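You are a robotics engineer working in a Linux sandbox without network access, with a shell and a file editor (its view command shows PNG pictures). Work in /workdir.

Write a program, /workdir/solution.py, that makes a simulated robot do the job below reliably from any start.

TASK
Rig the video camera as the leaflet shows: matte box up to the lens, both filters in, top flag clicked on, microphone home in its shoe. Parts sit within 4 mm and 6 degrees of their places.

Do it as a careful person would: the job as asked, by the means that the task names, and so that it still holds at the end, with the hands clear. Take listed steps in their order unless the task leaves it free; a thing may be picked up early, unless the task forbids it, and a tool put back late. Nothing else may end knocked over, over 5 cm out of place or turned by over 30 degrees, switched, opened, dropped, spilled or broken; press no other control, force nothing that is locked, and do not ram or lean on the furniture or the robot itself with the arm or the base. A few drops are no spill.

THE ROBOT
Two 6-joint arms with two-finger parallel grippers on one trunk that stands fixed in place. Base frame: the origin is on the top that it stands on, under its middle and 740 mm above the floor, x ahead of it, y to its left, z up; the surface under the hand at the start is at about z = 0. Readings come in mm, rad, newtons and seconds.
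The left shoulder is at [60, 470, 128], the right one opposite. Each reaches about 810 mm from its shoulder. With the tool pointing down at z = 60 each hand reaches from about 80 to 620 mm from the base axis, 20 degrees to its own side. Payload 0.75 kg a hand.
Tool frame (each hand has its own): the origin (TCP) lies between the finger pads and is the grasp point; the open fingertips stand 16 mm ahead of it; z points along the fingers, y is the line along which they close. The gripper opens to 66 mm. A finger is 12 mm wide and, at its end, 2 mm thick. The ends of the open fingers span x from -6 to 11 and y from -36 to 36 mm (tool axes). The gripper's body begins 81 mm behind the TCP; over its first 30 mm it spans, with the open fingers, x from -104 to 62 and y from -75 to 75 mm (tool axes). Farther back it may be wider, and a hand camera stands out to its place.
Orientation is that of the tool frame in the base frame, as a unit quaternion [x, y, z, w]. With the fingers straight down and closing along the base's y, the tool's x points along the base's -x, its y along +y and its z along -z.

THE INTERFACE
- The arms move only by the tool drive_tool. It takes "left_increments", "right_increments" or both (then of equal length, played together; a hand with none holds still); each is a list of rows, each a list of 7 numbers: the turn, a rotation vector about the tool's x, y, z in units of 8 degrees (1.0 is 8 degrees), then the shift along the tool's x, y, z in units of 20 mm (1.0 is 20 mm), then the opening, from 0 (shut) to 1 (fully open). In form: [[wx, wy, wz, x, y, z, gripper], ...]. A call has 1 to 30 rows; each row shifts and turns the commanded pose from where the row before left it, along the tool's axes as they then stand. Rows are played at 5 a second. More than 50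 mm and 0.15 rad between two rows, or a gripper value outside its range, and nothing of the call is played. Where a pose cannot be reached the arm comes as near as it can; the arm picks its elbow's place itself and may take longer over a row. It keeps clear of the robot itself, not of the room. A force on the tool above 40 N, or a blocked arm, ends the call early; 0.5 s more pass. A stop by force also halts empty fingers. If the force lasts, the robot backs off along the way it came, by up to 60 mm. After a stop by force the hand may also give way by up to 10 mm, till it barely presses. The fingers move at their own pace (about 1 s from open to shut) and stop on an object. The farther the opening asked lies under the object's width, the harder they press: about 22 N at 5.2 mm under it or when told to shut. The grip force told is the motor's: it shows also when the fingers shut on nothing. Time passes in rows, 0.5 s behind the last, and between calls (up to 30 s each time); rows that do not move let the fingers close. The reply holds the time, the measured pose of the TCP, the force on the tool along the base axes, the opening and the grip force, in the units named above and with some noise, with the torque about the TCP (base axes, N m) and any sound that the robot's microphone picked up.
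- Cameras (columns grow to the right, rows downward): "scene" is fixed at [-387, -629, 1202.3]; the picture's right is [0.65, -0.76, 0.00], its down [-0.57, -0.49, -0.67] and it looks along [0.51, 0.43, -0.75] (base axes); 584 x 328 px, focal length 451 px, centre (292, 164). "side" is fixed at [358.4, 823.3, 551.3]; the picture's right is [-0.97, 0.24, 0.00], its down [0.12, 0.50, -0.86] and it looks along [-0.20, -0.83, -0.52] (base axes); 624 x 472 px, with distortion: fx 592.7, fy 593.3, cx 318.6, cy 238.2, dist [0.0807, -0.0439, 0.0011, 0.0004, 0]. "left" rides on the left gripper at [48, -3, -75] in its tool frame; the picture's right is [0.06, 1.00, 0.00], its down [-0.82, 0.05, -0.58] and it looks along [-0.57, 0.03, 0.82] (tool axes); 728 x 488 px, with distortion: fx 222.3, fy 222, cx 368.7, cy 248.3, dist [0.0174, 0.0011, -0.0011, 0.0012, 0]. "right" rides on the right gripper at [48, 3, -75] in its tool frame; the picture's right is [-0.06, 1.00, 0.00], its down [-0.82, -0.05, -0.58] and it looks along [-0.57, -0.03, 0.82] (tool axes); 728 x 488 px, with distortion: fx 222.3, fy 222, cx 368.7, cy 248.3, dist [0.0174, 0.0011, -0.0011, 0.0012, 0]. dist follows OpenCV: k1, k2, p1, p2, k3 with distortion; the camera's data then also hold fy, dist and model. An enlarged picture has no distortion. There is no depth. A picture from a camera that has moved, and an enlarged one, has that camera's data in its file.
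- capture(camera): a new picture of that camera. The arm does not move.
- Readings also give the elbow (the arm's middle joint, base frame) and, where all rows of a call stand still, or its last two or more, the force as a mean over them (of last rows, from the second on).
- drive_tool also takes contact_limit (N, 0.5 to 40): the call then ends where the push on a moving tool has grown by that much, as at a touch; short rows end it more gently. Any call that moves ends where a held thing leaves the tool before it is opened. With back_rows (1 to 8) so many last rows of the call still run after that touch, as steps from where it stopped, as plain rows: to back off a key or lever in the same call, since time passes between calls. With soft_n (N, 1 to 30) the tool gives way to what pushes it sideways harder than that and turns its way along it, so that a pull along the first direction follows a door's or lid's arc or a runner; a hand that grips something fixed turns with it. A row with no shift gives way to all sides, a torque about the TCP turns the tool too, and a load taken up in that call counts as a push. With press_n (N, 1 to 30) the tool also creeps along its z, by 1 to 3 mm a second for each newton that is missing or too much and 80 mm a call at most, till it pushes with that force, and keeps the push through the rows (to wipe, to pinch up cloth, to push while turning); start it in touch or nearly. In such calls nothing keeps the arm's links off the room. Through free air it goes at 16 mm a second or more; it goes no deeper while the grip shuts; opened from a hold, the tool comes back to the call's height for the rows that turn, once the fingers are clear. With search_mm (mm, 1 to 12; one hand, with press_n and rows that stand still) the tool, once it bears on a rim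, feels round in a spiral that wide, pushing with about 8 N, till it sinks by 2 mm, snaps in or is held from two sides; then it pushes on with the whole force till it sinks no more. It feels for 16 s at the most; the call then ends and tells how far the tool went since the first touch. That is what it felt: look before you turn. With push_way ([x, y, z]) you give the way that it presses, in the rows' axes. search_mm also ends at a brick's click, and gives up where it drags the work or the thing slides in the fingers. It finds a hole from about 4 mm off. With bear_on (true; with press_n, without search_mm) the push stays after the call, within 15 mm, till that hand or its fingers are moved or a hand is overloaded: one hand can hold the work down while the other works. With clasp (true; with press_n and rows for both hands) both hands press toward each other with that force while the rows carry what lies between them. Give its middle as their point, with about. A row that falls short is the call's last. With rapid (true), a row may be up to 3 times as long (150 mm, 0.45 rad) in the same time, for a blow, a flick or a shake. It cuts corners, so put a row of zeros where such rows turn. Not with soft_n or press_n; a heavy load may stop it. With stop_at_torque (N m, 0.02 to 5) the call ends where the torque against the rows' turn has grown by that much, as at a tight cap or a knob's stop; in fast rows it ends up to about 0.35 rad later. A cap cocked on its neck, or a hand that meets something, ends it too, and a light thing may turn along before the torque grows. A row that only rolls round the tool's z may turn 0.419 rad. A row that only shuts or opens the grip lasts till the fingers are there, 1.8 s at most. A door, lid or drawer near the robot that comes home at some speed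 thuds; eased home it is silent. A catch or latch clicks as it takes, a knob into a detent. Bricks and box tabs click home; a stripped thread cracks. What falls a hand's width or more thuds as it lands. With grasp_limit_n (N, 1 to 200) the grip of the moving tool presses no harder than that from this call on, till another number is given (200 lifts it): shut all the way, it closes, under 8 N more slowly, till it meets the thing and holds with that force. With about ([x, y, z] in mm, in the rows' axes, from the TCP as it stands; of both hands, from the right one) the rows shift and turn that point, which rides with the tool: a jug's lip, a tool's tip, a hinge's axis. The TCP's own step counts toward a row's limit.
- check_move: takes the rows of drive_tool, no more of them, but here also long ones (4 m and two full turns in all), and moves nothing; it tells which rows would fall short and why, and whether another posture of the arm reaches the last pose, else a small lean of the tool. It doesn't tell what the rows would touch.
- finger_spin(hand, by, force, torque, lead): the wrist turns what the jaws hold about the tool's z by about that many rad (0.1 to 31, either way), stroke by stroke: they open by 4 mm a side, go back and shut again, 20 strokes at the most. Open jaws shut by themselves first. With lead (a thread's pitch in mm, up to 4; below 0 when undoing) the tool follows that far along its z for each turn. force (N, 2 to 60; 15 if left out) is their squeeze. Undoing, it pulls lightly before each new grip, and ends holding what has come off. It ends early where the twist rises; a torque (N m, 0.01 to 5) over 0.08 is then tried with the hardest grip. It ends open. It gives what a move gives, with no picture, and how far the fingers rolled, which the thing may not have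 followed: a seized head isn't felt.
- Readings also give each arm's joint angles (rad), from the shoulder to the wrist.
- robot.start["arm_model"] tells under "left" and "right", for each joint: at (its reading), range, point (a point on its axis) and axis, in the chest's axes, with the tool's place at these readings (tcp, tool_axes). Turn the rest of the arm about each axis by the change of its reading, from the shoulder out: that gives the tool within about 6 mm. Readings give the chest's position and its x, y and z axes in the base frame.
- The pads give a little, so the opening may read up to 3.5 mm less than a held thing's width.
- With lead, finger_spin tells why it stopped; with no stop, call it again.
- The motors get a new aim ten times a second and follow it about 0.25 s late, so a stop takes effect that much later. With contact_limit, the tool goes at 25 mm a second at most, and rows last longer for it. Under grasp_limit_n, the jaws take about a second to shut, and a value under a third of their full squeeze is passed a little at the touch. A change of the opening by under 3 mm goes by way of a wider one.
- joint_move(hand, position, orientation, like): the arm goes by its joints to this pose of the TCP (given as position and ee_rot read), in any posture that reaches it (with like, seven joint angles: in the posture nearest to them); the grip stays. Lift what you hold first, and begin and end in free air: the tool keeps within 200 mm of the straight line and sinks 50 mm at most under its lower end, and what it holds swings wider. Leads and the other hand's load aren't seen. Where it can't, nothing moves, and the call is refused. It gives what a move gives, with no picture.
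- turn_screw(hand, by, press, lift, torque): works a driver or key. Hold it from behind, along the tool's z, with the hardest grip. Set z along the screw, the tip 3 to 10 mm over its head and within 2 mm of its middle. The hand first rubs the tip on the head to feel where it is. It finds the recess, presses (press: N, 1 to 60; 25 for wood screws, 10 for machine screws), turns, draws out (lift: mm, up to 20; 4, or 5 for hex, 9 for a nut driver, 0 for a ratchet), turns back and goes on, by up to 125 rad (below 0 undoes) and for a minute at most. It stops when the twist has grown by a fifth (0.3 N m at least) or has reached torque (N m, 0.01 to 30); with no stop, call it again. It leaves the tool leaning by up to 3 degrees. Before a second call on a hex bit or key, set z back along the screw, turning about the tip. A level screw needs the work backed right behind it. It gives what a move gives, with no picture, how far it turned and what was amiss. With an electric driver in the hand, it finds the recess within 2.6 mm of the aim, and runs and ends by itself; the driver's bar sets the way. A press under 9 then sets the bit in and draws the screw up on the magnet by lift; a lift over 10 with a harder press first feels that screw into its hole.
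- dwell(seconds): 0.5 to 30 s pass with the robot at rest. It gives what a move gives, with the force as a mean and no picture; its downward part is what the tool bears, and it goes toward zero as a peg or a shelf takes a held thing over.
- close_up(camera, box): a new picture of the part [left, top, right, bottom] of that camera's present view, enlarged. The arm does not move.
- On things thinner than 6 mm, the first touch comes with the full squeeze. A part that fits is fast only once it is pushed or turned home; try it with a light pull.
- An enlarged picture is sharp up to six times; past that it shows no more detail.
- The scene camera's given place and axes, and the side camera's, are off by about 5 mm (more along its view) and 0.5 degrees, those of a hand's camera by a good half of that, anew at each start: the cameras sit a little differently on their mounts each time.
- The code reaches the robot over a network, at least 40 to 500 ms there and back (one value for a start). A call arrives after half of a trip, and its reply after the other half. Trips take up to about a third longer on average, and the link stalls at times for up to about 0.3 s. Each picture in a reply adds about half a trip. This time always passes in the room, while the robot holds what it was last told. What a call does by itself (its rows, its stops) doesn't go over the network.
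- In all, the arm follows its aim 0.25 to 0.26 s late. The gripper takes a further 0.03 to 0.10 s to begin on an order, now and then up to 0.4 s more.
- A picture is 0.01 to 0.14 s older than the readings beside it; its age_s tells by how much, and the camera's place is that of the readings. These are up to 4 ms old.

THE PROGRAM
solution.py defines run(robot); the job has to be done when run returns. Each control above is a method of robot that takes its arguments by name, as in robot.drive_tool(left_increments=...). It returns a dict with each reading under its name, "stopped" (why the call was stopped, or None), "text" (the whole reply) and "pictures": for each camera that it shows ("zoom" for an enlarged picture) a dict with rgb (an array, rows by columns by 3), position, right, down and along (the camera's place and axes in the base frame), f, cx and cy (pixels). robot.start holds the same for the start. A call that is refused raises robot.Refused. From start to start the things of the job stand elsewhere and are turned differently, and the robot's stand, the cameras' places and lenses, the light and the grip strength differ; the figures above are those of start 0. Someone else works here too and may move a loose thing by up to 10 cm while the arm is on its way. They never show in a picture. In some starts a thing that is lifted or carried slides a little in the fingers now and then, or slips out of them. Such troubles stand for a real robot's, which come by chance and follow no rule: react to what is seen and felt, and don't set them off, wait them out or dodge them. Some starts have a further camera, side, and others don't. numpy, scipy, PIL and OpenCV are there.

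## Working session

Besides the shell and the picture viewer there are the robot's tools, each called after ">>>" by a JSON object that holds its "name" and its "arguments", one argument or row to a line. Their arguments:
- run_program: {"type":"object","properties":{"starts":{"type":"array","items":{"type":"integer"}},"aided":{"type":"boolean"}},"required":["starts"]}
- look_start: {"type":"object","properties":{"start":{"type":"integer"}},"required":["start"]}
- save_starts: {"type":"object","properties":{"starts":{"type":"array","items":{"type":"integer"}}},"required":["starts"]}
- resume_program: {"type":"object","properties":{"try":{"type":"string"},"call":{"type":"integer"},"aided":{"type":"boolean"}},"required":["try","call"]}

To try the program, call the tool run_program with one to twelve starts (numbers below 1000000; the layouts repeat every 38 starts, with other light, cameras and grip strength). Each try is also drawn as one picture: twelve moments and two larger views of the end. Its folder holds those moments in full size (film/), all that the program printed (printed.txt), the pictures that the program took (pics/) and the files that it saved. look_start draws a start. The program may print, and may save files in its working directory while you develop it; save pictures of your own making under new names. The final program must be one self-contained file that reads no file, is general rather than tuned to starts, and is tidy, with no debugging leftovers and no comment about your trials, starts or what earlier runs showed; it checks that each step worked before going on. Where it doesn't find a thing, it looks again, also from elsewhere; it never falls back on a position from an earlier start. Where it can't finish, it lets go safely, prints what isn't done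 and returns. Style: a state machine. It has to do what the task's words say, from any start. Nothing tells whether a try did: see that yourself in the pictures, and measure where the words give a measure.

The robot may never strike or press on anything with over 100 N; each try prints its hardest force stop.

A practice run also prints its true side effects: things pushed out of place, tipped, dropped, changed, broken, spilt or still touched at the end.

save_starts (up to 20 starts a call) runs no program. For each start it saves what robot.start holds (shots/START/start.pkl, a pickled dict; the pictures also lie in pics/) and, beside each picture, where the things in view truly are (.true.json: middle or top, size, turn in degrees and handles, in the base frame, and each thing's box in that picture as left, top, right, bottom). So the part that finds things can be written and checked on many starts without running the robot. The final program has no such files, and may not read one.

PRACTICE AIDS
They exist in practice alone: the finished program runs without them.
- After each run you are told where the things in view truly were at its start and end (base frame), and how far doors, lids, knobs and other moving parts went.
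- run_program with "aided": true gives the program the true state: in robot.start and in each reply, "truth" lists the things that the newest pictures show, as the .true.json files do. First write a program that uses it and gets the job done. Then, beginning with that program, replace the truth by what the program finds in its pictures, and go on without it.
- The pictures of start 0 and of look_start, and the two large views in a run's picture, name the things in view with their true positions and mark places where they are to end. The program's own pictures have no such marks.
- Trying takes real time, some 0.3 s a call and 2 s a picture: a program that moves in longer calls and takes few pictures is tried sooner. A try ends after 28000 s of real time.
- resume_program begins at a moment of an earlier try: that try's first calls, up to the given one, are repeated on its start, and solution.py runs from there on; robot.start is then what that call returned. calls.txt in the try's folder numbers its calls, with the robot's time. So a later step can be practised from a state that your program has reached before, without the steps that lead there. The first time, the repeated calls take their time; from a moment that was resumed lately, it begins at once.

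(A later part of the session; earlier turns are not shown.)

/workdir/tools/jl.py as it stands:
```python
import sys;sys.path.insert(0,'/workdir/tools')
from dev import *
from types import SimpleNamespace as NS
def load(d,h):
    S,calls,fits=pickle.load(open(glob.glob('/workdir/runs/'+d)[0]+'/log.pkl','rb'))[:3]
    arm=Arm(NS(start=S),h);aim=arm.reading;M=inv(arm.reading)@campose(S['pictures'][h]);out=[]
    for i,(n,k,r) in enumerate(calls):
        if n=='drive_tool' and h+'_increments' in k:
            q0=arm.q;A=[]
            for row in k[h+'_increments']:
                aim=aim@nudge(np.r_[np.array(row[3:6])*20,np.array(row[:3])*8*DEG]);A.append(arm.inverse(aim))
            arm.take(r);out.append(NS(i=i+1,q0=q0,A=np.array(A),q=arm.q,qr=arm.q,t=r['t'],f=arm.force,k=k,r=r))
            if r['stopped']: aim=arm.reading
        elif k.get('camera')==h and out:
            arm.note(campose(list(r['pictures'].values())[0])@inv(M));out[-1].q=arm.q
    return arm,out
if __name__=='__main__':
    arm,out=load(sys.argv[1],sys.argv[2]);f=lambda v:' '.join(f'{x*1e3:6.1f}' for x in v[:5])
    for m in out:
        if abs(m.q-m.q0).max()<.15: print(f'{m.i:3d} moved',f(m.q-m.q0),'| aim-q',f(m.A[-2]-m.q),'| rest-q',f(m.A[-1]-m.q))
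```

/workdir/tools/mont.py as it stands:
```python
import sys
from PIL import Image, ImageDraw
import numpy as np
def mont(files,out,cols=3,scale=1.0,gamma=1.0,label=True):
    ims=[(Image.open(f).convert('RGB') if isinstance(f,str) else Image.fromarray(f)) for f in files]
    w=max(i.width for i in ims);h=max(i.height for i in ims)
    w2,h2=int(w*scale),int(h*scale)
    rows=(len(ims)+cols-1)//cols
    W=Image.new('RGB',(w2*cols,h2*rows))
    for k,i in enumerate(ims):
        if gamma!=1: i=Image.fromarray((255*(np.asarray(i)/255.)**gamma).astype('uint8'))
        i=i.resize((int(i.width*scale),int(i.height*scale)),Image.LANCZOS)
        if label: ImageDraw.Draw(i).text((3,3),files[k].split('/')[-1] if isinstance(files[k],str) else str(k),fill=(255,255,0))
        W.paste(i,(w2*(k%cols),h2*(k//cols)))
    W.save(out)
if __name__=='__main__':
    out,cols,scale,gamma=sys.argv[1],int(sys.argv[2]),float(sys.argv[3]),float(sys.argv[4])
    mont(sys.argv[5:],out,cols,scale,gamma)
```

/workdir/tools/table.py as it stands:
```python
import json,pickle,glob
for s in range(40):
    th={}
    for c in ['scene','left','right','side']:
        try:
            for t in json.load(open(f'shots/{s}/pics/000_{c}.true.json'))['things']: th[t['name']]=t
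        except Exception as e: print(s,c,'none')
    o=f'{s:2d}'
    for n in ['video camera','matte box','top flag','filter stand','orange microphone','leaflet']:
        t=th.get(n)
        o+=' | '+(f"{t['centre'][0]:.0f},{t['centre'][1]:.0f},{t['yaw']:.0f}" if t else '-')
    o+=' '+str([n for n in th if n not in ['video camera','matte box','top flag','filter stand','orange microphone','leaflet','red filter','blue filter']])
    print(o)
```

```bash
cd /workdir; grep -v '  fit' runs/010_start19/log.txt | cut -c1-260 | head -150
```

```text
[9 10s] grip box right [ 0.  0. -1.] [ 0. -1.  0.] 0.65 0.85
[16 25s]  trim (1.5 -0.3 -0.7 | 0.1 0.1 -0.1) (0.5 -0.3 -0.3 | 0.0 0.1 -0.0)
[17 27s] gap 55.60
[18 27s] in hand (0.8 0.1 -0.1 | 0.1 -0.0 -0.1)
[20 32s] lifted (0.8 0.1 -0.1 | 0.1 -0.0 -0.1) 55.60 [ 1.9  1.6 -1.6]
[23 37s]  err right (79.6 4.8 4.6 | 0.8 0.5 0.3) scene (79.9 5.0 4.7 | 0.9 0.5 0.3)
[25 49s] watch True 1.78 [-210.56 -173.56   81.01]
[26 49s]  err left (79.3 4.4 2.0 | 0.7 0.5 0.2)
[29 52s]  err right (69.7 -0.1 -0.5 | -0.2 -0.1 -0.0) left (69.4 -0.1 0.3 | -0.2 0.0 -0.1)
[29 52s]  trim (1.3 -0.1 0.3 | -0.2 0.0 -0.1)
[30 56s] PECK 0 force [ 1.2 -0.5  0.4] by reading (64.4 0.4 -1.0 | -0.1 -0.2 -0.0) []
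[32 56s]  err right (64.9 0.3 -0.5 | -0.1 -0.5 0.2) left (64.2 0.3 -0.6 | -0.2 -0.3 0.0)
[35 59s]  err right (67.1 -1.0 -2.2 | -0.2 -0.1 0.2) left (66.8 -1.2 -1.9 | -0.3 0.0 0.1)
[40 68s]  trim (-1.3 -1.2 -1.9 | -0.3 0.0 0.1) (-1.9 0.4 -1.4 | 0.1 0.3 0.1) (-1.1 -0.6 -0.0 | -0.1 0.3 -0.0) (-1.1 -0.6 -0.1 | -0.1 0.3 -0.0) (-1.1 -0.7 -0.1 | -0.1 0.3 -0.0) (-1.0 1.3 -0.2 | 0.3 0.3 0.1)
[41 71s] PECK 1 force [-0.5 -1.9 -2.9] by reading (66.0 -0.4 -2.0 | -0.3 -0.4 -0.1) []
[43 71s]  err right (66.5 -0.5 -1.8 | -0.2 -0.6 -0.0) left (65.9 -0.4 -2.1 | -0.3 -0.4 -0.1)
[46 74s]  err right (69.1 -1.9 -2.1 | -0.2 -0.3 0.1) left (68.7 -1.9 -2.0 | -0.2 -0.2 0.1)
[51 82s]  trim (0.6 -1.9 -2.0 | -0.2 -0.2 0.1) (-2.1 0.9 0.1 | 0.2 0.3 -0.1) (0.7 0.8 0.1 | 0.2 -0.2 0.0) (-1.3 0.7 -0.1 | 0.2 0.1 -0.1) (-1.2 0.6 -0.2 | 0.2 0.1 -0.1) (-1.1 0.6 -0.3 | 0.2 0.1 -0.1)
[52 85s] PECK 2 force [1.4 0.8 0.8] by reading (64.9 0.2 -1.1 | -0.1 -0.3 -0.2) []
[54 85s]  err right (65.3 -0.2 -1.0 | -0.0 -0.5 -0.0) left (64.9 -0.3 -1.1 | -0.1 -0.4 -0.1)
[57 88s]  err right (69.5 -1.8 -1.3 | -0.3 -0.3 0.2) left (69.1 -1.8 -1.4 | -0.4 -0.1 0.2)
[59 92s]  trim (1.0 -1.8 -1.4 | -0.4 -0.1 0.2) (-0.9 0.4 0.1 | -0.0 0.2 0.1) (-0.1 -0.3 0.0 | -0.2 0.1 0.1)
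[60 95s] PECK 3 force [-5.6 -6.6 -6.4] by reading (65.4 0.2 -0.8 | -0.3 -0.1 -0.0) []
[62 95s]  err right (65.9 -0.1 -0.9 | -0.2 -0.5 0.1) left (65.2 -0.2 -0.8 | -0.3 -0.3 -0.0)
[65 98s]  err right (67.8 0.4 -2.1 | -0.0 -0.3 0.4) left (67.1 0.2 -2.2 | -0.1 -0.0 0.3)
[70 107s]  trim (-1.0 0.2 -2.2 | -0.1 -0.0 0.3) (-0.2 -0.2 -2.4 | -0.2 -0.1 0.1) (-0.0 -1.0 -0.6 | -0.2 -0.0 0.1) (-1.9 0.2 0.4 | -0.1 0.3 0.1) (1.4 -0.8 -1.6 | -0.2 -0.2 0.1) (-0.4 0.1 -1.1 | -0.1 0.1 0.1)
[71 110s] PECK 4 force [-1.2 -2.9 -4.2] by reading (64.7 -0.3 -0.2 | -0.3 -0.2 -0.1) []
[73 110s]  err right (64.3 0.1 -0.0 | -0.1 -0.3 0.1) left (63.8 -0.0 0.0 | -0.2 -0.1 -0.1)
[76 113s]  err right (68.1 -0.5 -0.8 | -0.1 -0.3 0.3) left (67.7 -0.7 -0.7 | -0.2 -0.1 0.2)
[78 117s]  trim (-0.4 -0.7 -0.7 | -0.2 -0.1 0.2) (-1.3 0.1 -0.6 | 0.0 0.0 0.1) (-0.5 -0.3 -0.3 | -0.1 -0.1 0.1)
[79 120s] PECK 5 force [-1.5 -3.9 -2.2] by reading (63.8 -0.0 -0.2 | -0.1 -0.2 -0.1) []
[81 120s]  err right (63.9 0.2 -0.2 | -0.1 -0.3 0.0) left (63.4 0.1 -0.2 | -0.1 -0.1 -0.1)
[82 124s] OUT 50 force [-1.9 -1.3 -3.2] by reading (50.8 -0.3 -0.0 | -0.0 0.1 -0.1) []
[84 124s]  err right (51.6 -0.7 0.2 | -0.1 -0.2 0.2) left (50.8 -0.7 0.0 | -0.1 0.0 0.0)
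[84 124s] in hand (1.0 0.3 -0.4 | 0.3 -0.1 0.1)
[85 129s] OUT 20 force [ 0.8 -0.8 -2.6] by reading (21.8 0.2 -0.1 | 0.1 -0.1 -0.1) []
[87 129s]  err right (22.4 0.2 0.3 | 0.1 -0.4 -0.1) left (21.7 0.1 0.0 | 0.0 -0.2 -0.2)
[87 129s] in hand (1.1 0.2 -0.5 | 0.2 -0.2 0.0)
[88 134s] OUT -2 force [-2.4 -3.6 -5.3] by reading (0.1 -0.5 0.4 | 0.0 -0.2 0.0) []
[90 134s]  err right (1.5 -0.4 0.9 | 0.2 -0.6 0.5) left (0.6 -0.4 0.3 | 0.1 -0.4 0.2)
[90 134s] in hand (1.2 0.2 -0.7 | 0.1 -0.1 0.1)
[95 141s]  err right (1.2 -0.2 0.2 | 0.0 -0.4 0.1) left (0.5 -0.1 -0.2 | -0.1 -0.2 -0.0) scene (0.6 -0.0 -0.3 | -0.0 -0.2 -0.0)
[95 141s] truth [318.0, -118.0, 97.0] [318.0, -118.0, 97.0]
[95 141s] grip red left [ 0.64  0.   -0.77] [-0.77  0.   -0.64] 0.29 8.75
[106 170s]  trim (-1.1 1.7 -0.7 | -0.3 -0.1 0.3) (-0.7 0.4 -1.8 | -0.1 -0.1 0.1) (1.2 -0.2 1.3 | 0.4 -0.2 -0.0) (1.1 0.5 0.7 | 0.2 -0.1 0.1)
[107 171s] gap 25.00
[108 171s] in hand (0.7 -0.2 2.3 | -0.7 -0.2 0.5)
[110 176s] lifted (0.7 -0.2 2.5 | -0.8 -0.2 0.3) 25.00 [ 6.6 -1.2 -1. ]
[113 182s]  err left (-1.4 1.3 101.9 | 0.2 -0.4 0.1) scene (-1.5 1.0 102.4 | 0.3 -0.6 0.2)
[114 190s] watch True 2.64 [166.21  37.84 172.91]
[115 190s]  err right (-1.2 1.2 101.9 | 0.3 -0.6 0.0)
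[118 194s]  err left (1.8 2.8 84.3 | 0.4 -0.4 -0.2) right (1.7 3.0 84.6 | 0.7 -0.5 -0.3)
[123 204s]  trim (1.7 3.0 0.6 | 0.7 -0.5 -0.3) (-2.0 -2.6 -0.2 | 0.1 0.2 -0.3) (-1.7 -2.2 0.5 | 0.1 0.3 -0.5) (-1.0 0.5 -4.0 | 0.4 0.2 -0.1) (-0.3 1.2 -3.2 | 0.5 0.0 0.1) (-0.1 0.7 -0.3 | 0.5 -0.3 -0.0)
[124 206s] PECK 0 force [ 3.6 -6.8  2.3] by reading (0.5 -0.2 77.3 | 0.2 -0.2 -0.1) []
[126 206s]  err left (-1.1 0.5 77.4 | 0.7 1.7 -0.3) right (-0.5 0.7 77.5 | 1.0 1.2 -0.1)
[127 211s] OUT 65 force [-1.9  1.9 -2. ] by reading (0.2 -2.0 64.0 | -0.1 0.1 -0.1) []
[129 211s]  err left (0.8 0.6 63.7 | 0.1 0.1 0.2) right (0.7 0.3 64.1 | 0.0 -0.2 -0.0)
[129 211s] in hand (0.6 0.1 2.6 | 0.0 -1.1 0.3)
[130 217s] OUT 30 force [ 0.5 -1.3 -0.6] by reading (0.8 -0.9 30.7 | -0.1 -0.1 -0.1) []
[132 217s]  err left (0.1 0.5 30.2 | -0.1 0.5 -0.3) right (0.5 0.2 30.6 | -0.2 -0.0 -0.0)
[132 217s] in hand (0.8 0.0 2.6 | -0.0 -1.1 0.5)
[133 223s] OUT 0 force [ 4.9 -9.6  3.6] by reading (2.1 -1.2 0.5 | -0.0 -0.2 0.0) []
[135 223s]  err left (2.2 0.8 -0.5 | 0.1 -0.6 -0.1) right (2.0 0.4 0.5 | 0.1 -1.1 0.0)
[135 223s] in hand (0.4 0.2 3.0 | 0.1 -0.1 0.4)
[140 229s]  err left (1.4 0.1 0.8 | -0.2 -1.1 -0.3) right (2.6 0.1 0.5 | -0.2 -1.7 0.1) scene (2.6 0.1 0.5 | -0.2 -1.7 0.1)
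[140 229s] truth [319.0, -102.0, 136.0] [318.0, -121.0, 97.0]
[140 229s] grip blue left [ 0.79  0.   -0.62] [-0.62  0.   -0.79] 0.37 -2.09
[149 251s]  trim (-1.6 2.1 -0.4 | -0.3 -0.1 0.3) (-0.4 -0.5 -1.7 | -0.0 -0.3 -0.1) (-0.3 0.5 -1.1 | -0.3 -0.0 0.1)
[150 253s] gap 24.80
[151 253s] in hand (-0.9 -0.1 -0.1 | -0.8 -0.1 0.5)
[153 258s] lifted (-1.1 -0.1 0.2 | -1.0 0.4 0.2) 24.80 [ 1.   0.3 -1.5]
[156 265s]  err left (0.3 1.5 107.4 | 0.6 -0.6 0.0) scene (-0.3 0.5 107.3 | 0.6 -0.4 0.4)
[157 272s] watch True 2.78 [162.93  38.21 170.5 ]
[158 272s]  err right (0.3 0.5 106.2 | 0.7 -0.4 0.3)
[161 277s]  err left (2.5 0.2 87.3 | 0.4 -0.2 -0.0) right (2.1 0.0 88.6 | 0.5 -0.3 -0.1)
[166 286s]  trim (2.1 0.0 4.6 | 0.5 -0.3 -0.1) (-1.3 -1.9 3.0 | 0.3 0.3 0.0) (-0.9 0.7 -0.2 | 0.5 0.6 0.0) (-0.7 -1.9 -1.0 | -0.2 0.6 -0.1) (-0.7 -0.1 -0.8 | 0.0 0.5 0.1) (-0.8 0.2 -0.7 | 0.0 0.6 0.3)
[167 289s] PECK 0 force [ 6.4 -8.1  5.9] by reading (2.0 -1.3 79.3 | 0.0 -0.5 -0.1) []
[169 289s]  err left (3.3 0.8 79.6 | 0.2 -0.4 -0.0) right (2.6 0.8 80.1 | 0.1 -1.1 -0.4)
[172 292s]  err left (0.9 2.5 82.3 | 0.1 0.4 0.1) right (1.9 2.5 82.3 | 0.0 0.5 0.4)
[177 302s]  trim (1.9 2.5 -1.7 | 0.0 0.5 0.4) (0.2 -2.1 -1.1 | -0.4 0.6 -0.1) (0.6 0.3 1.1 | -0.3 0.3 0.1) (-1.0 -1.7 2.0 | -0.5 0.6 -0.3) (-0.2 -0.6 4.1 | -0.1 0.4 -0.3) (-0.2 -0.9 2.3 | -0.3 0.5 -0.2)
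[178 305s] PECK 1 force [-0.1  0.7  0.4] by reading (2.7 0.1 80.1 | -0.1 -0.6 0.1) []
[180 305s]  err left (4.2 1.6 79.9 | -0.0 -0.9 -0.1) right (4.0 1.7 80.6 | 0.3 -1.6 -0.7)
[183 308s]  err left (0.9 2.7 81.9 | 0.3 0.8 0.3) right (0.6 2.6 81.6 | 0.1 1.3 0.6)
[188 318s]  trim (0.6 2.6 -2.4 | 0.1 1.3 0.6) (2.2 -0.1 2.4 | -0.0 0.4 0.1) (0.5 0.0 -3.2 | 0.1 0.7 0.0) (1.3 -0.4 -2.6 | 0.0 0.5 0.1) (-0.5 0.2 -2.2 | 0.2 0.6 0.1) (0.2 0.8 -0.5 | 0.0 0.1 0.1)
[189 321s] PECK 2 force [ 5.5 -8.2  4.6] by reading (3.4 0.1 80.3 | 0.0 -0.8 -0.0) []
[191 321s]  err left (4.5 1.4 80.2 | 0.0 -0.9 0.0) right (4.1 1.8 80.6 | 0.3 -1.7 -0.6)
[194 324s]  err left (1.5 1.6 84.1 | 0.2 0.4 0.2) right (1.5 1.6 83.5 | 0.3 1.0 0.4)
[199 333s]  trim (1.5 1.6 -0.5 | 0.3 1.0 0.4) (-0.6 0.9 1.8 | -0.1 0.7 0.1) (1.8 2.3 1.2 | 0.1 0.2 0.4) (-0.6 0.8 -2.6 | 0.0 0.6 0.0) (1.2 -0.2 1.1 | -0.1 0.1 -0.1) (0.8 0.1 0.8 | -0.0 0.1 -0.1)
[200 336s] PECK 3 force [  8.3 -12.    7.8] by reading (2.9 0.2 80.1 | -0.0 -0.8 0.4) []
[202 336s]  err left (4.0 1.8 80.0 | 0.2 -0.7 0.5) right (4.2 1.9 80.8 | 0.1 -1.7 -0.2)
[205 339s]  err left (0.6 0.3 83.7 | 0.2 0.4 0.1) right (0.4 0.5 83.1 | 0.3 1.2 0.3)
[210 349s]  trim (0.4 0.5 -0.9 | 0.3 1.2 0.3) (0.3 0.3 2.6 | 0.2 0.4 0.2) (0.1 0.4 1.6 | 0.1 0.6 0.3) (0.3 -1.5 -0.4 | -0.2 0.6 -0.1) (0.3 0.8 0.9 | -0.0 0.3 0.0) (0.3 -1.0 0.5 | -0.1 0.5 -0.3)
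[211 352s] PECK 4 force [-0.6  1.1  0.4] by reading (2.1 -0.6 79.4 | -0.1 -0.7 0.0) []
[213 352s]  err left (2.0 1.4 79.6 | 0.2 0.2 0.7) right (2.1 1.1 80.0 | 0.0 -0.4 0.2)
[216 355s]  err left (1.7 1.9 82.8 | -0.1 -0.1 0.2) right (2.0 2.4 82.7 | -0.1 0.2 0.4)
[218 359s]  trim (2.0 2.4 -1.3 | -0.1 0.2 0.4) (0.4 -0.1 0.2 | 0.1 0.1 -0.2) (0.2 0.0 0.6 | 0.0 0.1 -0.4)
[219 362s] PECK 5 force [-2.6  4.2 -1.2] by reading (1.7 -0.6 79.1 | -0.0 -0.5 -0.1) []
[221 362s]  err left (3.3 1.0 79.4 | 0.2 -0.8 -0.2) right (2.5 1.0 79.6 | 0.1 -1.0 -0.6)
[224 366s]  err left (0.1 1.1 84.9 | 0.4 0.6 0.1) right (0.9 1.1 85.0 | 0.2 0.8 0.2)
[229 375s]  trim (0.9 1.1 1.0 | 0.2 0.8 0.2) (0.5 0.7 1.4 | -0.1 0.2 0.0) (-0.3 -0.8 -2.2 | -0.4 0.5 -0.1) (0.7 2.2 -0.3 | 0.2 0.2 0.2) (-0.8 0.8 -0.7 | -0.0 0.5 0.2) (0.3 0.1 0.1 | 0.1 0.1 -0.1)
[230 378s] PECK 6 force [-0.8  1.9 -0.4] by reading (2.4 -0.4 79.3 | -0.1 -0.5 -0.1) []
[232 378s]  err left (2.8 1.2 79.4 | 0.1 0.1 0.4) right (2.3 0.9 80.1 | 0.2 -0.5 -0.3)
[235 381s]  err left (1.8 1.0 93.5 | 0.5 -0.9 -0.3) right (2.3 1.8 92.8 | 0.8 -0.6 -0.3)
[239 389s]  trim (2.3 1.8 8.8 | 0.8 -0.6 -0.3) (-0.5 0.9 3.6 | 0.3 0.1 0.3) (1.2 -0.3 -0.6 | -0.1 0.2 -0.0) (-1.1 -0.2 -0.2 | -0.0 0.5 -0.0) (-0.0 -0.2 1.0 | -0.0 0.2 0.0)
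[240 392s] PECK 7 force [-0.3  2.  -2. ] by reading (1.0 -0.5 79.2 | -0.1 -0.6 -0.3) []
[242 392s]  err left (2.7 1.0 79.0 | 0.1 -0.8 -0.2) right (2.6 0.9 79.7 | 0.1 -1.1 -0.5)
[243 396s] OUT 65 force [ 1.1 -1.7  3.5] by reading (0.9 -0.5 77.6 | 0.9 -1.1 -0.3) []
[245 396s]  err left (1.0 1.3 77.5 | 1.1 -0.2 0.5) right (1.6 0.8 77.7 | 0.9 -0.6 -0.1)
[245 396s] in hand (-0.6 -0.2 -0.2 | -1.0 -0.8 -0.0)
[245 396s] cpu 40.85
```

```bash
cd /workdir; ls runs/010_start19 runs/010_start19/film; python3 tools/table.py 2>/dev/null | grep -v none
```

```text
runs/010_start19:
calls.txt
film
film.png
log.pkl
log.txt
pics
printed.txt
solution.py

runs/010_start19/film:
00_0s.png
01_25s.png
02_47s.png
03_71s.png
04_88s.png
05_113s.png
06_137s.png
07_176s.png
08_217s.png
09_272s.png
10_321s.png
11_397s.png
 0 | 218,70,-90 | 185,-155,160 | 386,-307,42 | 322,366,-118 | 342,211,107 | 498,4,-90 []
 1 | 318,70,-90 | 135,-220,80 | 312,-334,170 | 481,277,-122 | 212,292,174 | - []
 2 | 218,-80,-90 | 232,-311,30 | 286,-511,142 | 273,189,-92 | 49,246,4 | 481,-229,-89 []
 3 | 268,-80,-90 | 43,-241,163 | 161,-286,8 | 351,134,-110 | 226,289,-54 | 492,-269,-80 []
 4 | 318,70,-90 | 186,-66,110 | 348,-214,-174 | 444,288,-92 | 135,194,-108 | 552,-25,-90 []
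 5 | 318,70,-90 | 179,-85,-160 | 239,-266,-174 | 421,367,-63 | 137,178,105 | - []
 6 | 318,70,-90 | 170,-171,-141 | 297,-382,-170 | 368,365,-121 | 177,172,-49 | 555,16,-104 []
 7 | 318,70,-90 | 80,-204,94 | 270,-274,28 | 478,236,-72 | 254,349,158 | - []
 8 | 318,70,-90 | 372,-221,141 | 171,-308,27 | 289,340,-111 | 412,223,95 | 579,-22,-85 []
 9 | 318,70,-90 | 358,-106,94 | 268,-393,42 | 415,325,-84 | 197,266,-160 | - []
10 | 268,-80,-90 | 227,-352,13 | 19,-290,-147 | 383,167,-54 | 270,287,-177 | 530,-322,-87 []
11 | 218,70,-90 | 233,-127,-147 | 190,-335,120 | 395,256,-66 | 111,239,-63 | 495,-86,-94 []
12 | 268,-80,-90 | 66,-213,151 | 237,-319,100 | 274,206,-75 | 123,119,128 | 536,-272,-91 []
13 | 318,70,-90 | 309,-237,134 | 420,-386,-91 | 462,337,-57 | 192,148,-135 | 561,22,-96 []
14 | 268,20,-90 | 297,-215,114 | 86,-157,-76 | 358,227,-87 | 132,203,27 | 509,-142,-82 []
15 | 218,-30,-90 | 142,-244,-100 | 237,-364,178 | 362,249,-120 | 43,214,-152 | 410,-135,-94 []
16 | 118,70,-90 | 64,-135,157 | 164,-140,-1 | 258,324,-67 | 133,335,-80 | - []
17 | 218,-30,-90 | 185,-275,82 | 37,-152,-162 | 398,126,-101 | 270,209,123 | 424,-271,-80 []
18 | 118,-30,-90 | 7,-261,32 | 165,-271,-80 | 265,131,-127 | 132,251,-120 | 381,-209,-89 []
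19 | 318,-30,-90 | 368,-227,-23 | 335,-458,92 | 505,214,-105 | 105,313,-135 | 564,-240,-100 []
20 | 268,-80,-90 | 246,-329,95 | 312,-517,64 | 315,199,-112 | 446,-6,-69 | 504,-341,-86 []
21 | 268,20,-90 | 397,55,165 | 199,-368,130 | 430,203,-79 | 291,408,-176 | - []
22 | 318,70,-90 | 148,16,158 | 215,-284,115 | 466,288,-63 | 304,343,-84 | 511,-161,-91 []
23 | 318,70,-90 | 209,-60,5 | 209,-329,87 | 409,355,-86 | 207,235,-105 | - []
24 | 318,70,-90 | 371,-160,62 | 135,-320,-179 | 521,312,-105 | 473,166,35 | - []
25 | 318,70,-90 | 178,-156,-15 | 325,-289,-135 | 503,290,-94 | 163,233,21 | 550,-33,-82 []
26 | 318,70,-90 | 419,-146,-97 | 202,-364,-92 | 276,344,-81 | 534,412,-166 | - []
27 | 318,-30,-90 | 306,-266,-72 | 74,-255,177 | 334,186,-68 | 464,103,-149 | 600,-169,-90 []
28 | 318,-30,-90 | 269,-226,172 | 218,-432,-151 | 372,188,-108 | 229,371,147 | 511,-189,-93 []
29 | 318,70,-90 | 185,-374,66 | 330,-179,83 | 295,362,-68 | 487,221,4 | 526,-241,-89 []
30 | 218,-30,-90 | 336,-70,-32 | 263,-352,-132 | 400,161,-111 | 193,181,45 | 504,-217,-89 []
31 | 318,70,-90 | 320,-158,173 | 122,-325,-155 | 490,267,-81 | 246,381,-89 | - []
32 | 268,-30,-90 | 240,-225,118 | 321,-344,-109 | 455,113,-129 | 128,136,-125 | 535,-268,-98 []
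33 | 318,70,-90 | 145,-162,-142 | 136,-325,112 | 506,318,-105 | 305,261,-157 | 523,2,-89 []
34 | 268,20,-90 | 324,-214,-82 | 256,-371,-130 | 263,320,-120 | 411,201,37 | 538,-137,-93 []
35 | 268,20,-90 | 259,-223,135 | 113,-118,-109 | 461,262,-103 | 109,140,60 | 502,-114,-84 []
36 | 268,20,-90 | 301,-241,-7 | 203,-375,-58 | 357,319,-128 | 164,261,-49 | 532,-174,-85 []
37 | 318,70,-90 | 110,-141,-166 | 257,-354,67 | 381,375,-119 | 166,169,50 | 504,12,-94 []
38 | 218,70,-90 | 185,-155,160 | 386,-307,42 | 322,366,-118 | 342,211,107 | 498,4,-90 []
39 | 318,70,-90 | 135,-220,80 | 312,-334,170 | 481,277,-122 | 212,292,174 | - []
```

```bash
cd /workdir; python3 tools/ov.py 010_start19 2 1.0 231r 232r 231 232; python3 tools/jl.py 010_start19 left | sed -n 1,80p
```

```text
100 moved    4.4   30.3   80.0  -16.2  -85.2 | aim-q    1.1    5.8    9.7   11.0   -8.4 | rest-q   -3.4   -4.5    3.1   12.9   -5.8
102 moved   -0.2   27.5   38.7  -14.2  -49.7 | aim-q   -3.1    4.5   11.4   12.4   -8.6 | rest-q   -3.3   -7.0    4.8   14.4   -5.3
104 moved    2.3   -3.3    3.8    0.1    4.2 | aim-q   -5.9   -1.6    8.4   12.4  -11.8 | rest-q   -6.0   -1.6    1.8   12.5  -11.7
105 moved   -0.6    7.5    0.5   -1.1    1.6 | aim-q   -2.9    3.0   -0.2   13.6   -9.2 | rest-q   -3.1   -8.7   -0.3   13.6   -9.1
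106 moved    0.2   -0.5   -1.6    1.2   -1.8 | aim-q   -4.1  -20.5    1.6   11.4   -5.6 | rest-q   -3.9   -9.1    1.7   11.3   -5.7
107 moved   -1.4    4.3   -7.3   -1.8   -0.7 | aim-q   -2.2  -11.3    7.5   14.4   -6.8 | rest-q   -2.2  -11.3    7.5   14.4   -6.8
109 moved   -1.4  -29.5  -83.5   20.9   80.4 | aim-q   -4.2  -27.5    0.6   11.8    0.9 | rest-q   -3.8  -15.3    7.5    9.8   -2.5
116 moved   -0.8    0.4   58.4   -6.2  -51.8 | aim-q   -6.8  -22.7   13.2   -5.7   -2.3 | rest-q   -2.9   -9.8    6.8   -3.7    0.8
119 moved   -5.0   -9.3   11.7    2.3   10.8 | aim-q   -2.3    3.3   -7.8   -6.7   -4.3 | rest-q    1.9    3.3   -7.7   -6.6   -6.9
120 moved    0.9    6.0  -13.2   -1.0    9.4 | aim-q    4.4    9.5   -2.1   -3.1  -15.5 | rest-q    0.6   -3.2    3.8   -3.2  -15.2
121 moved    0.4   -2.0   19.7    4.6  -22.3 | aim-q    4.7   -3.3   -4.2   -8.7    0.6 | rest-q    0.7   -3.4  -10.6   -8.8    2.8
122 moved   -0.3   -0.6    0.1    1.4   -3.9 | aim-q    0.3   -4.7  -13.5  -10.2    6.2 | rest-q    0.3   -4.6   -8.0   -8.6    4.8
123 moved    0.6   -4.6    0.3   -3.5   -0.5 | aim-q   -0.6  -18.1   -0.7   -7.8   -1.3 | rest-q   -0.6   -5.0   -0.4   -5.9   -1.5
124 moved    0.6    8.7    5.0   -4.2   -8.5 | aim-q    4.6    2.4   21.5   -9.9   -9.2 | rest-q    0.5  -10.8   14.3   -8.1   -6.3
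127 moved    9.2  -18.9   84.3  -40.3  -66.9 | aim-q    5.7  -24.7   15.5   -9.5   -9.7 | rest-q    1.5  -11.7    8.9   -7.8   -7.2
130 moved   -0.2   -6.0  121.1  -25.3 -103.5 | aim-q   -5.0  -22.8   15.5   -7.6   -9.6 | rest-q   -0.9   -9.7    8.9   -5.6   -7.1
133 moved   -4.1    9.4   86.6  -23.6  -94.3 | aim-q   -2.4    0.1   20.1  -10.3   -5.2 | rest-q    1.8  -13.1   13.0   -8.2   -2.4
136 moved   -0.7   -7.1   11.2   -3.0   -3.4 | aim-q    0.3    3.1  -13.5   -2.8    2.6 | rest-q    0.3    3.1  -13.5   -2.8    2.6
144 moved    7.0   38.6   92.9  -18.2  -74.7 | aim-q    2.7   -2.2   14.0   14.9   -5.4 | rest-q   -1.9  -15.4    6.9   16.8   -2.5
146 moved    0.5   22.0   35.7   -5.0  -34.3 | aim-q    3.1   -0.9   14.0   15.2   -5.2 | rest-q   -1.3  -14.1    6.5   17.0   -2.2
148 moved    4.2   -4.9   10.6   -0.2    4.4 | aim-q   -1.4  -22.4    3.8   15.2   -7.4 | rest-q   -5.1   -8.8   -3.2   15.1   -7.4
149 moved   -1.6    0.1   -0.8    2.0   -5.9 | aim-q   -8.8  -10.4   -2.4   19.8   -5.7 | rest-q   -5.1  -10.5   -2.4   18.3   -3.0
150 moved   -2.2    4.4   -9.5    0.4    0.2 | aim-q   -1.4  -14.8    6.2   15.7   -3.2 | rest-q   -1.4  -14.8    6.2   15.7   -3.2
152 moved   -1.3  -32.8  -72.6    6.6   62.4 | aim-q   -4.4  -28.4   -8.4   18.0    4.1 | rest-q   -4.0  -15.2   -1.0   15.4    1.3
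159 moved    0.9   -0.6   65.6  -30.4  -48.2 | aim-q    4.3  -21.6   18.8   -6.0   -4.1 | rest-q    0.3   -8.3   12.0   -3.7   -1.6
162 moved   -0.7   -9.4   16.3    4.1    1.7 | aim-q    4.9    5.8    1.5   -6.2   -3.1 | rest-q    0.5    5.7   -5.3   -6.4   -3.1
163 moved    1.1   10.7  -10.6    5.5    3.5 | aim-q    3.4    8.4   -4.6   -7.6   -5.2 | rest-q   -1.2   -4.2    1.5   -7.7   -5.0
164 moved    0.2    2.0   -0.2   -7.9    4.6 | aim-q    6.6    8.5    0.4  -10.3   -6.3 | rest-q    2.0   -4.1    0.1   -7.8   -6.1
165 moved    1.6   -0.6    1.0    1.2   -3.9 | aim-q    3.9   -3.4   -1.1   -4.3   -5.9 | rest-q   -0.9   -3.4   -1.1   -4.4   -3.5
166 moved   -0.7    0.1   -1.1    4.2   -0.1 | aim-q   -0.1   -4.0    0.9  -12.4   -7.0 | rest-q   -0.1   -4.0    0.9   -9.4   -4.5
167 moved    1.3   -3.5   28.8  -28.0  -33.9 | aim-q    5.5  -23.2   26.0   -8.0   -7.7 | rest-q    0.7  -10.6   20.2   -4.8   -5.2
170 moved   -3.2   22.5  -59.4   38.0   44.3 | aim-q   -6.5   -5.2   13.2   -6.0   -7.1 | rest-q   -1.6  -17.8   18.9   -9.2   -9.5
173 moved   -1.3   -9.2   13.2   -9.2    4.2 | aim-q    0.5  -19.4    7.3   -5.4   -6.5 | rest-q    0.6   -6.8    1.6   -2.0   -6.8
174 moved    3.6    0.3   -4.3   -2.8   -2.0 | aim-q    3.3   -5.2   -4.9   -1.0   -0.6 | rest-q   -1.5   -5.1    1.2   -1.1   -0.6
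175 moved   -0.2    1.4   -9.2    0.7   16.4 | aim-q   -0.7   -6.2    9.9   -4.7  -13.2 | rest-q   -0.7   -6.2    9.9   -4.7  -15.8
176 moved   -0.5    0.0   -5.4    2.7   -1.0 | aim-q   -0.4   -4.8   19.6   -6.6  -16.7 | rest-q   -0.4   -4.9   13.5   -6.6  -15.6
177 moved   -0.7    0.7    4.0    0.9   -2.4 | aim-q   -0.2   -5.5   17.0   -4.9  -16.2 | rest-q   -0.2   -5.6   10.1   -4.9  -14.4
178 moved    1.1  -10.4   49.7  -22.2  -54.3 | aim-q    3.7  -27.2   36.5   -7.1  -13.9 | rest-q   -1.1  -14.4   29.2   -4.0  -11.5
181 moved   -8.0   25.1  -67.0   56.8   51.9 | aim-q   -4.7   -7.4   18.4  -11.2  -12.7 | rest-q    0.1  -20.4   25.6  -14.3  -15.0
184 moved    0.6   -7.7    5.5  -18.0   -4.5 | aim-q    6.6  -22.9   24.4  -11.0  -12.0 | rest-q    1.8  -10.0   17.3   -8.0   -9.7
185 moved    0.2   -7.3   28.5   -3.0  -14.7 | aim-q   -0.6  -23.1    9.2   -1.7   -7.1 | rest-q   -0.6   -9.7    1.4   -1.7   -4.7
186 moved    0.2   -1.4    3.0   -4.7   -4.2 | aim-q    7.3  -24.5   10.9   -9.8   -3.0 | rest-q    2.4  -10.8    3.4   -6.4   -3.2
187 moved    1.0   -5.5    6.5    3.3   -0.1 | aim-q    5.8  -22.7    9.0   -8.0   -7.0 | rest-q    0.7   -8.7    1.6   -8.3   -7.2
188 moved    3.8   -1.5    1.7  -12.2   -3.4 | aim-q    4.9  -21.8    1.4   -9.0   -3.7 | rest-q   -0.2   -7.7    1.8   -5.6   -3.9
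189 moved   -0.5   -0.7   19.9  -16.7  -29.0 | aim-q   -4.8  -30.9   36.2   -7.3  -11.8 | rest-q    0.3  -16.8   28.9   -3.5   -9.6
192 moved   -8.1   25.9  -74.8   54.4   58.6 | aim-q   -2.9   -6.6   19.7  -11.4  -12.9 | rest-q    2.2  -20.7   27.0  -14.9  -15.1
195 moved    6.6   -8.4   10.0  -17.5    3.0 | aim-q    4.1  -21.6   15.1  -11.6  -10.6 | rest-q   -1.0   -7.4    7.9   -8.2  -10.8
196 moved   -0.7   -1.2    8.9   -2.8  -17.9 | aim-q    0.6  -24.7   17.7  -15.8   -2.4 | rest-q    0.6  -10.6   10.2  -12.0   -0.2
197 moved    0.3   -5.2   17.3   -4.1   -0.7 | aim-q   -0.4  -24.7   10.7  -13.5   -5.2 | rest-q   -0.4  -10.4    2.9   -9.4   -5.4
198 moved    0.3    0.3   -7.4   -8.1    1.1 | aim-q   -0.3  -26.7   12.0   -7.5  -10.1 | rest-q   -0.3  -12.3   12.4   -3.3   -8.4
199 moved   -0.1   -1.1    1.9    2.0   -0.6 | aim-q    6.7   -8.3    3.3   -8.4    0.4 | rest-q    1.6   -8.3    3.3   -8.6   -1.7
200 moved    0.4   -9.3   40.6  -16.2  -44.0 | aim-q    6.0  -29.0   29.5  -10.8   -3.2 | rest-q    0.9  -14.5   21.9   -6.9   -0.4
203 moved   -8.1   21.5  -65.9   48.0   59.6 | aim-q   -2.4   -1.9    9.4   -9.5   -7.5 | rest-q    2.7  -16.5   17.0  -13.4  -10.2
206 moved    4.7   -9.7   11.9  -16.5   -7.6 | aim-q    6.8  -21.9   15.7  -15.6   -7.5 | rest-q    1.7   -7.3    8.1  -11.7   -4.8
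207 moved   -0.6    1.7   -1.2    3.2    1.4 | aim-q    1.2    6.7    7.6  -10.9   -1.8 | rest-q    1.2   -7.9    7.2  -10.8   -4.5
208 moved    0.3   -1.3    9.9  -10.9   -3.5 | aim-q    8.3   -7.3    8.3  -12.6   -1.5 | rest-q    3.1   -7.4    0.2   -8.4   -1.5
209 moved    3.4    1.1   -4.2   -2.0   -0.2 | aim-q    5.2   -9.8   -0.7   -5.5   -4.9 | rest-q   -0.2   -9.7    7.1   -5.7   -4.8
210 moved   -2.2    1.3   -3.0    0.5    5.6 | aim-q   -2.8  -10.0    8.5   -8.4   -5.1 | rest-q    2.4  -10.0    8.5   -8.2   -8.1
211 moved    3.3  -13.9   51.4  -24.9  -49.8 | aim-q    5.4  -28.5   29.2   -8.5   -9.3 | rest-q    0.6  -13.8   22.2   -4.4   -6.8
214 moved    0.3   12.2  -35.2   15.2   26.2 | aim-q    6.0   -4.3   11.6   -9.4   -4.4 | rest-q    1.2  -19.0   18.6  -13.9   -6.9
217 moved   -0.6  -13.4   19.1   -8.7   -4.2 | aim-q    1.9  -20.9    7.5   -9.7   -0.9 | rest-q    1.9   -6.2    0.6   -5.4   -1.2
218 moved    1.9    2.8   -5.8   -3.8    6.0 | aim-q    4.9  -10.6    9.8   -3.3   -7.3 | rest-q    0.0  -10.6    9.8   -3.5  -10.0
219 moved   -0.9   -4.9   30.5  -10.8  -33.3 | aim-q   -3.7  -29.5   31.9  -11.2  -13.5 | rest-q    1.0  -15.0   25.3   -6.8  -11.5
222 moved   -4.7   13.7  -51.7   35.9   41.3 | aim-q   -4.1   -1.5   13.4   -3.8  -13.0 | rest-q    0.7  -16.0   20.0   -7.9  -15.1
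225 moved    5.4   -9.1   20.2  -20.9  -11.1 | aim-q    3.6  -20.7    8.0   -5.1   -4.1 | rest-q   -1.1   -6.2    1.4   -1.0   -2.0
226 moved   -0.7    0.9    7.5   -2.0    0.5 | aim-q   -3.8   -8.4    6.4   -4.2   -5.7 | rest-q    0.8   -8.5   -0.3   -4.1   -5.8
227 moved   -0.7   -1.7   -1.4    8.1   -9.1 | aim-q    1.4  -23.6    3.7  -14.0   -0.7 | rest-q    1.4   -9.2    4.1  -14.1    0.9
228 moved    0.1   -2.9    3.9    0.2    4.7 | aim-q    0.6  -24.5   12.8  -15.8   -8.4 | rest-q    0.6  -10.1    6.7  -11.9   -8.6
229 moved   -0.4   -2.1    4.2   -7.7   -5.3 | aim-q    1.1   -6.1   -0.8  -10.9    1.3 | rest-q    1.1   -6.1   -0.8   -6.6    1.3
230 moved    1.4    1.8   19.1  -17.9  -25.3 | aim-q    4.9  -34.5   38.1   -9.7  -13.2 | rest-q    0.3  -19.9   31.7   -5.7  -12.2
233 moved   -1.4    1.3  -47.4   21.5   33.3 | aim-q   -4.1  -24.6   24.7   -6.2  -15.0 | rest-q    0.5   -9.9   31.8  -10.4  -16.3
236 moved   -0.1   -6.7   23.5    4.3   -7.3 | aim-q    0.8   -1.5    7.9  -11.4   -1.2 | rest-q    0.8   -1.5    1.1  -11.4   -0.1
237 moved   -0.6   11.3   -6.2   -6.4    3.1 | aim-q   -4.8    0.4    9.6   -0.9   -6.5 | rest-q   -0.3  -14.3    9.2   -0.7   -6.3
238 moved    0.9   -5.2    4.9    3.5    3.6 | aim-q    5.6  -22.6    8.9  -10.3   -6.7 | rest-q    0.9   -9.0    2.7  -10.6   -6.9
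239 moved    0.2   -1.5    1.8   -4.2   -4.9 | aim-q    0.4   -8.2    1.1   -9.7   -3.2 | rest-q    0.4   -8.2    1.1   -5.4   -2.4
240 moved    2.4   -4.1   33.2  -22.7  -32.5 | aim-q    3.8  -28.2   24.9   -5.6   -7.0 | rest-q   -1.0  -14.7   18.6   -1.7   -6.4
243 moved   -6.5  -14.5   30.7   10.3  -26.2 | aim-q   -2.8  -12.8   23.5   -3.3   -3.9 | rest-q    1.9    0.6   17.2   -7.4   -3.4
```

View /workdir/view/a.png

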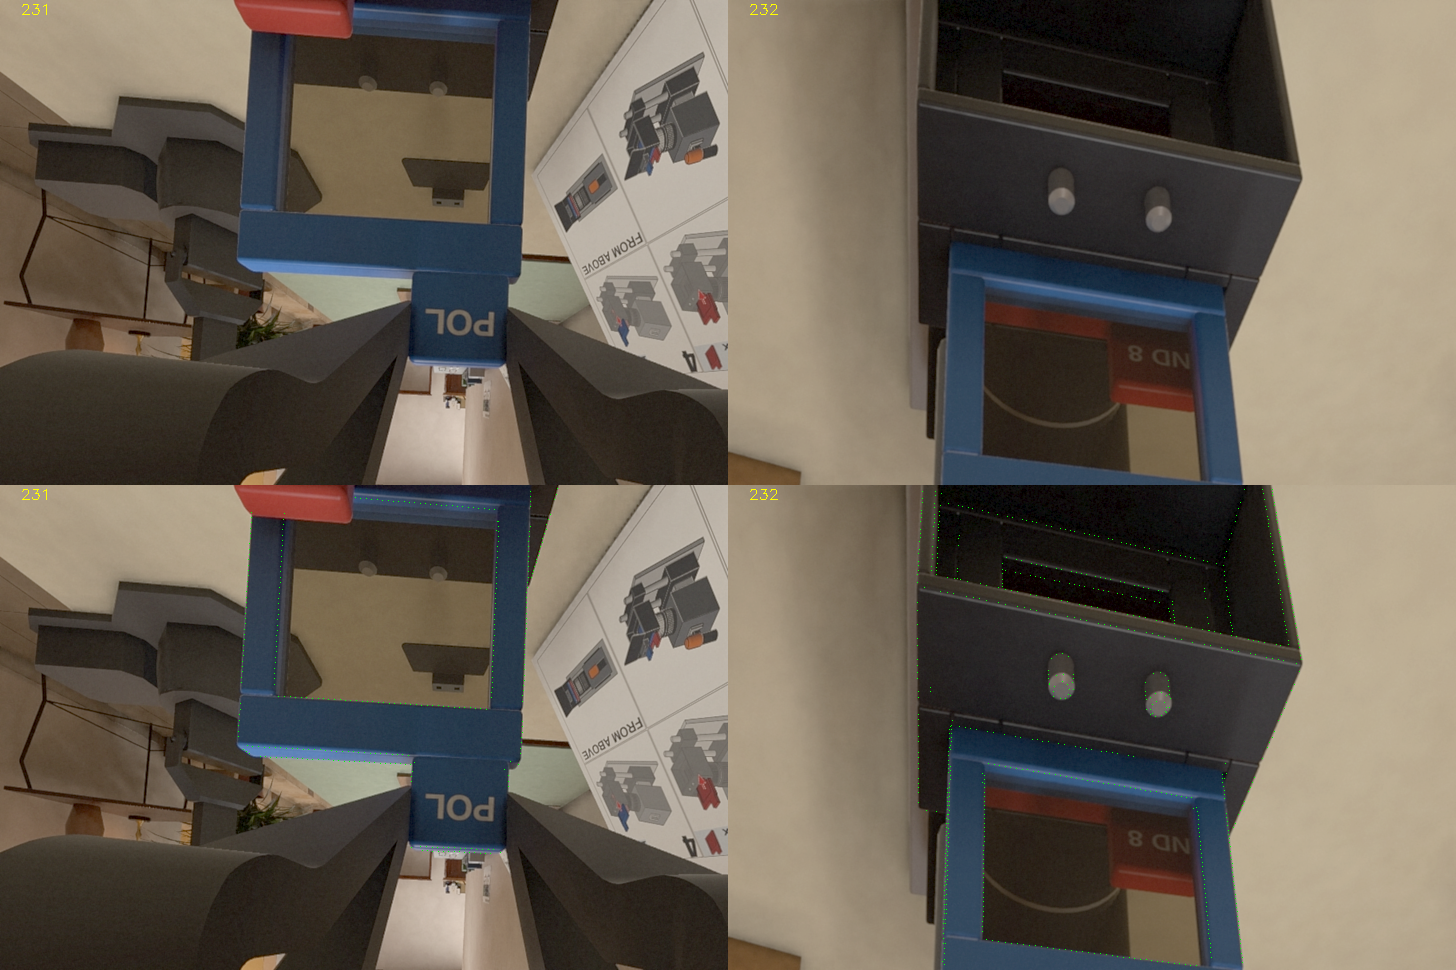

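```bash
cd /workdir; grep -n 'fit' runs/010_start19/log.txt | sed -n 12,40p | cut -c1-120; python3 tools/ov.py 010_start19 2 1.0 11r 13r 15r 18r 115r 118r
```

```text
12:[0 0s]   fit right rig q0.66 n443 s1 (-1.2 -0.1 -1.5 | 0.2 0.6 -1.4) 
13:[0 0s]   fit right box q0.67 n276 s3 (-0.6 1.3 -0.5 | -0.3 0.1 0.5) 
14:[0 0s]   fit right flag q0.86 n106 s6 (-2.3 -0.2 0.2 | 0.3 -0.2 0.3) 
15:[5 10s]   fit scene rig q0.78 n332 s2 (1.0 -0.4 -0.5 | -0.0 0.1 0.0) 
16:[6 10s]   fit scene stand q0.95 n219 s6 (3.6 1.3 3.5 | 0.2 -0.1 -0.3) 
17:[7 10s]   fit scene box q0.85 n181 s1 (0.2 -0.1 0.2 | -0.1 0.3 0.1) 
18:[8 10s]   fit left rig q0.89 n134 s0 (1.1 2.4 2.9 | 0.2 -0.3 0.2) 
19:[9 10s]   fit right rig q0.89 n323 s1 (-2.1 -3.8 0.6 | 0.3 -0.0 0.0) 
21:[11 16s]   fit right box q0.70 n600 s6 (0.5 -0.1 3.4 | 0.0 -0.4 -0.4) 
22:[13 19s]   fit right box q0.71 n600 s2 (-0.0 -0.3 1.4 | -0.2 0.1 0.0) 
23:[15 23s]   fit right box q0.68 n600 s1 (0.4 -0.1 0.7 | 0.0 -0.0 -0.1) 
26:[18 27s]   fit right box q0.68 n600 s0 (0.2 0.5 0.2 | 0.1 0.2 -0.1) 
28:[20 32s]   fit right box q0.69 n600 s0 (0.0 0.0 -0.0 | 0.0 -0.0 0.0) 
30:[22 37s]   fit right box q0.68 n600 s0 (0.1 -0.0 0.0 | -0.1 -0.1 0.0) 
31:[22 37s]   fit right rig q0.72 n600 s0 (0.3 -0.2 0.3 | -0.1 0.1 -0.1) 
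32:[23 37s]   fit scene box q0.74 n390 s4 (2.2 -0.1 3.0 | 0.3 0.1 0.1) 
35:[26 49s]   fit left rig q0.86 n256 s2 (-4.4 -0.3 -1.6 | -0.1 0.7 0.2) 
36:[26 49s]   fit left box q0.78 n513 s18 (-0.1 -1.5 -3.1 | -0.4 0.2 -0.2) 
38:[28 52s]   fit right box q0.68 n600 s3 (-0.1 -0.3 1.1 | -0.0 0.1 -0.1) 
39:[28 52s]   fit right rig q0.72 n600 s3 (-0.1 -0.4 -1.3 | -0.1 0.1 0.1) 
40:[29 52s]   fit left rig q0.85 n323 s1 (-0.2 0.7 -0.0 | 0.1 -0.2 0.1) 
41:[29 52s]   fit left box q0.78 n488 s3 (0.3 0.6 0.8 | -0.1 0.2 -0.2) 
45:[31 56s]   fit right box q0.67 n600 s1 (0.1 -0.2 0.7 | 0.0 -0.3 0.1) 
46:[31 56s]   fit right rig q0.70 n600 s0 (-0.4 -0.2 0.1 | -0.1 0.2 -0.0) 
47:[32 56s]   fit left rig q0.85 n320 s0 (-0.1 0.1 -0.2 | 0.1 -0.1 0.0) 
48:[32 56s]   fit left box q0.78 n457 s3 (0.1 0.5 -0.3 | -0.1 0.5 -0.3) 
50:[34 59s]   fit right box q0.69 n600 s1 (-0.1 -0.2 0.4 | 0.0 0.0 0.0) 
51:[34 59s]   fit right rig q0.72 n600 s2 (-0.5 0.3 -0.5 | -0.1 0.2 -0.0) 
52:[35 59s]   fit left rig q0.87 n324 s0 (0.0 -0.0 -0.2 | 0.1 -0.1 -0.0) 
```

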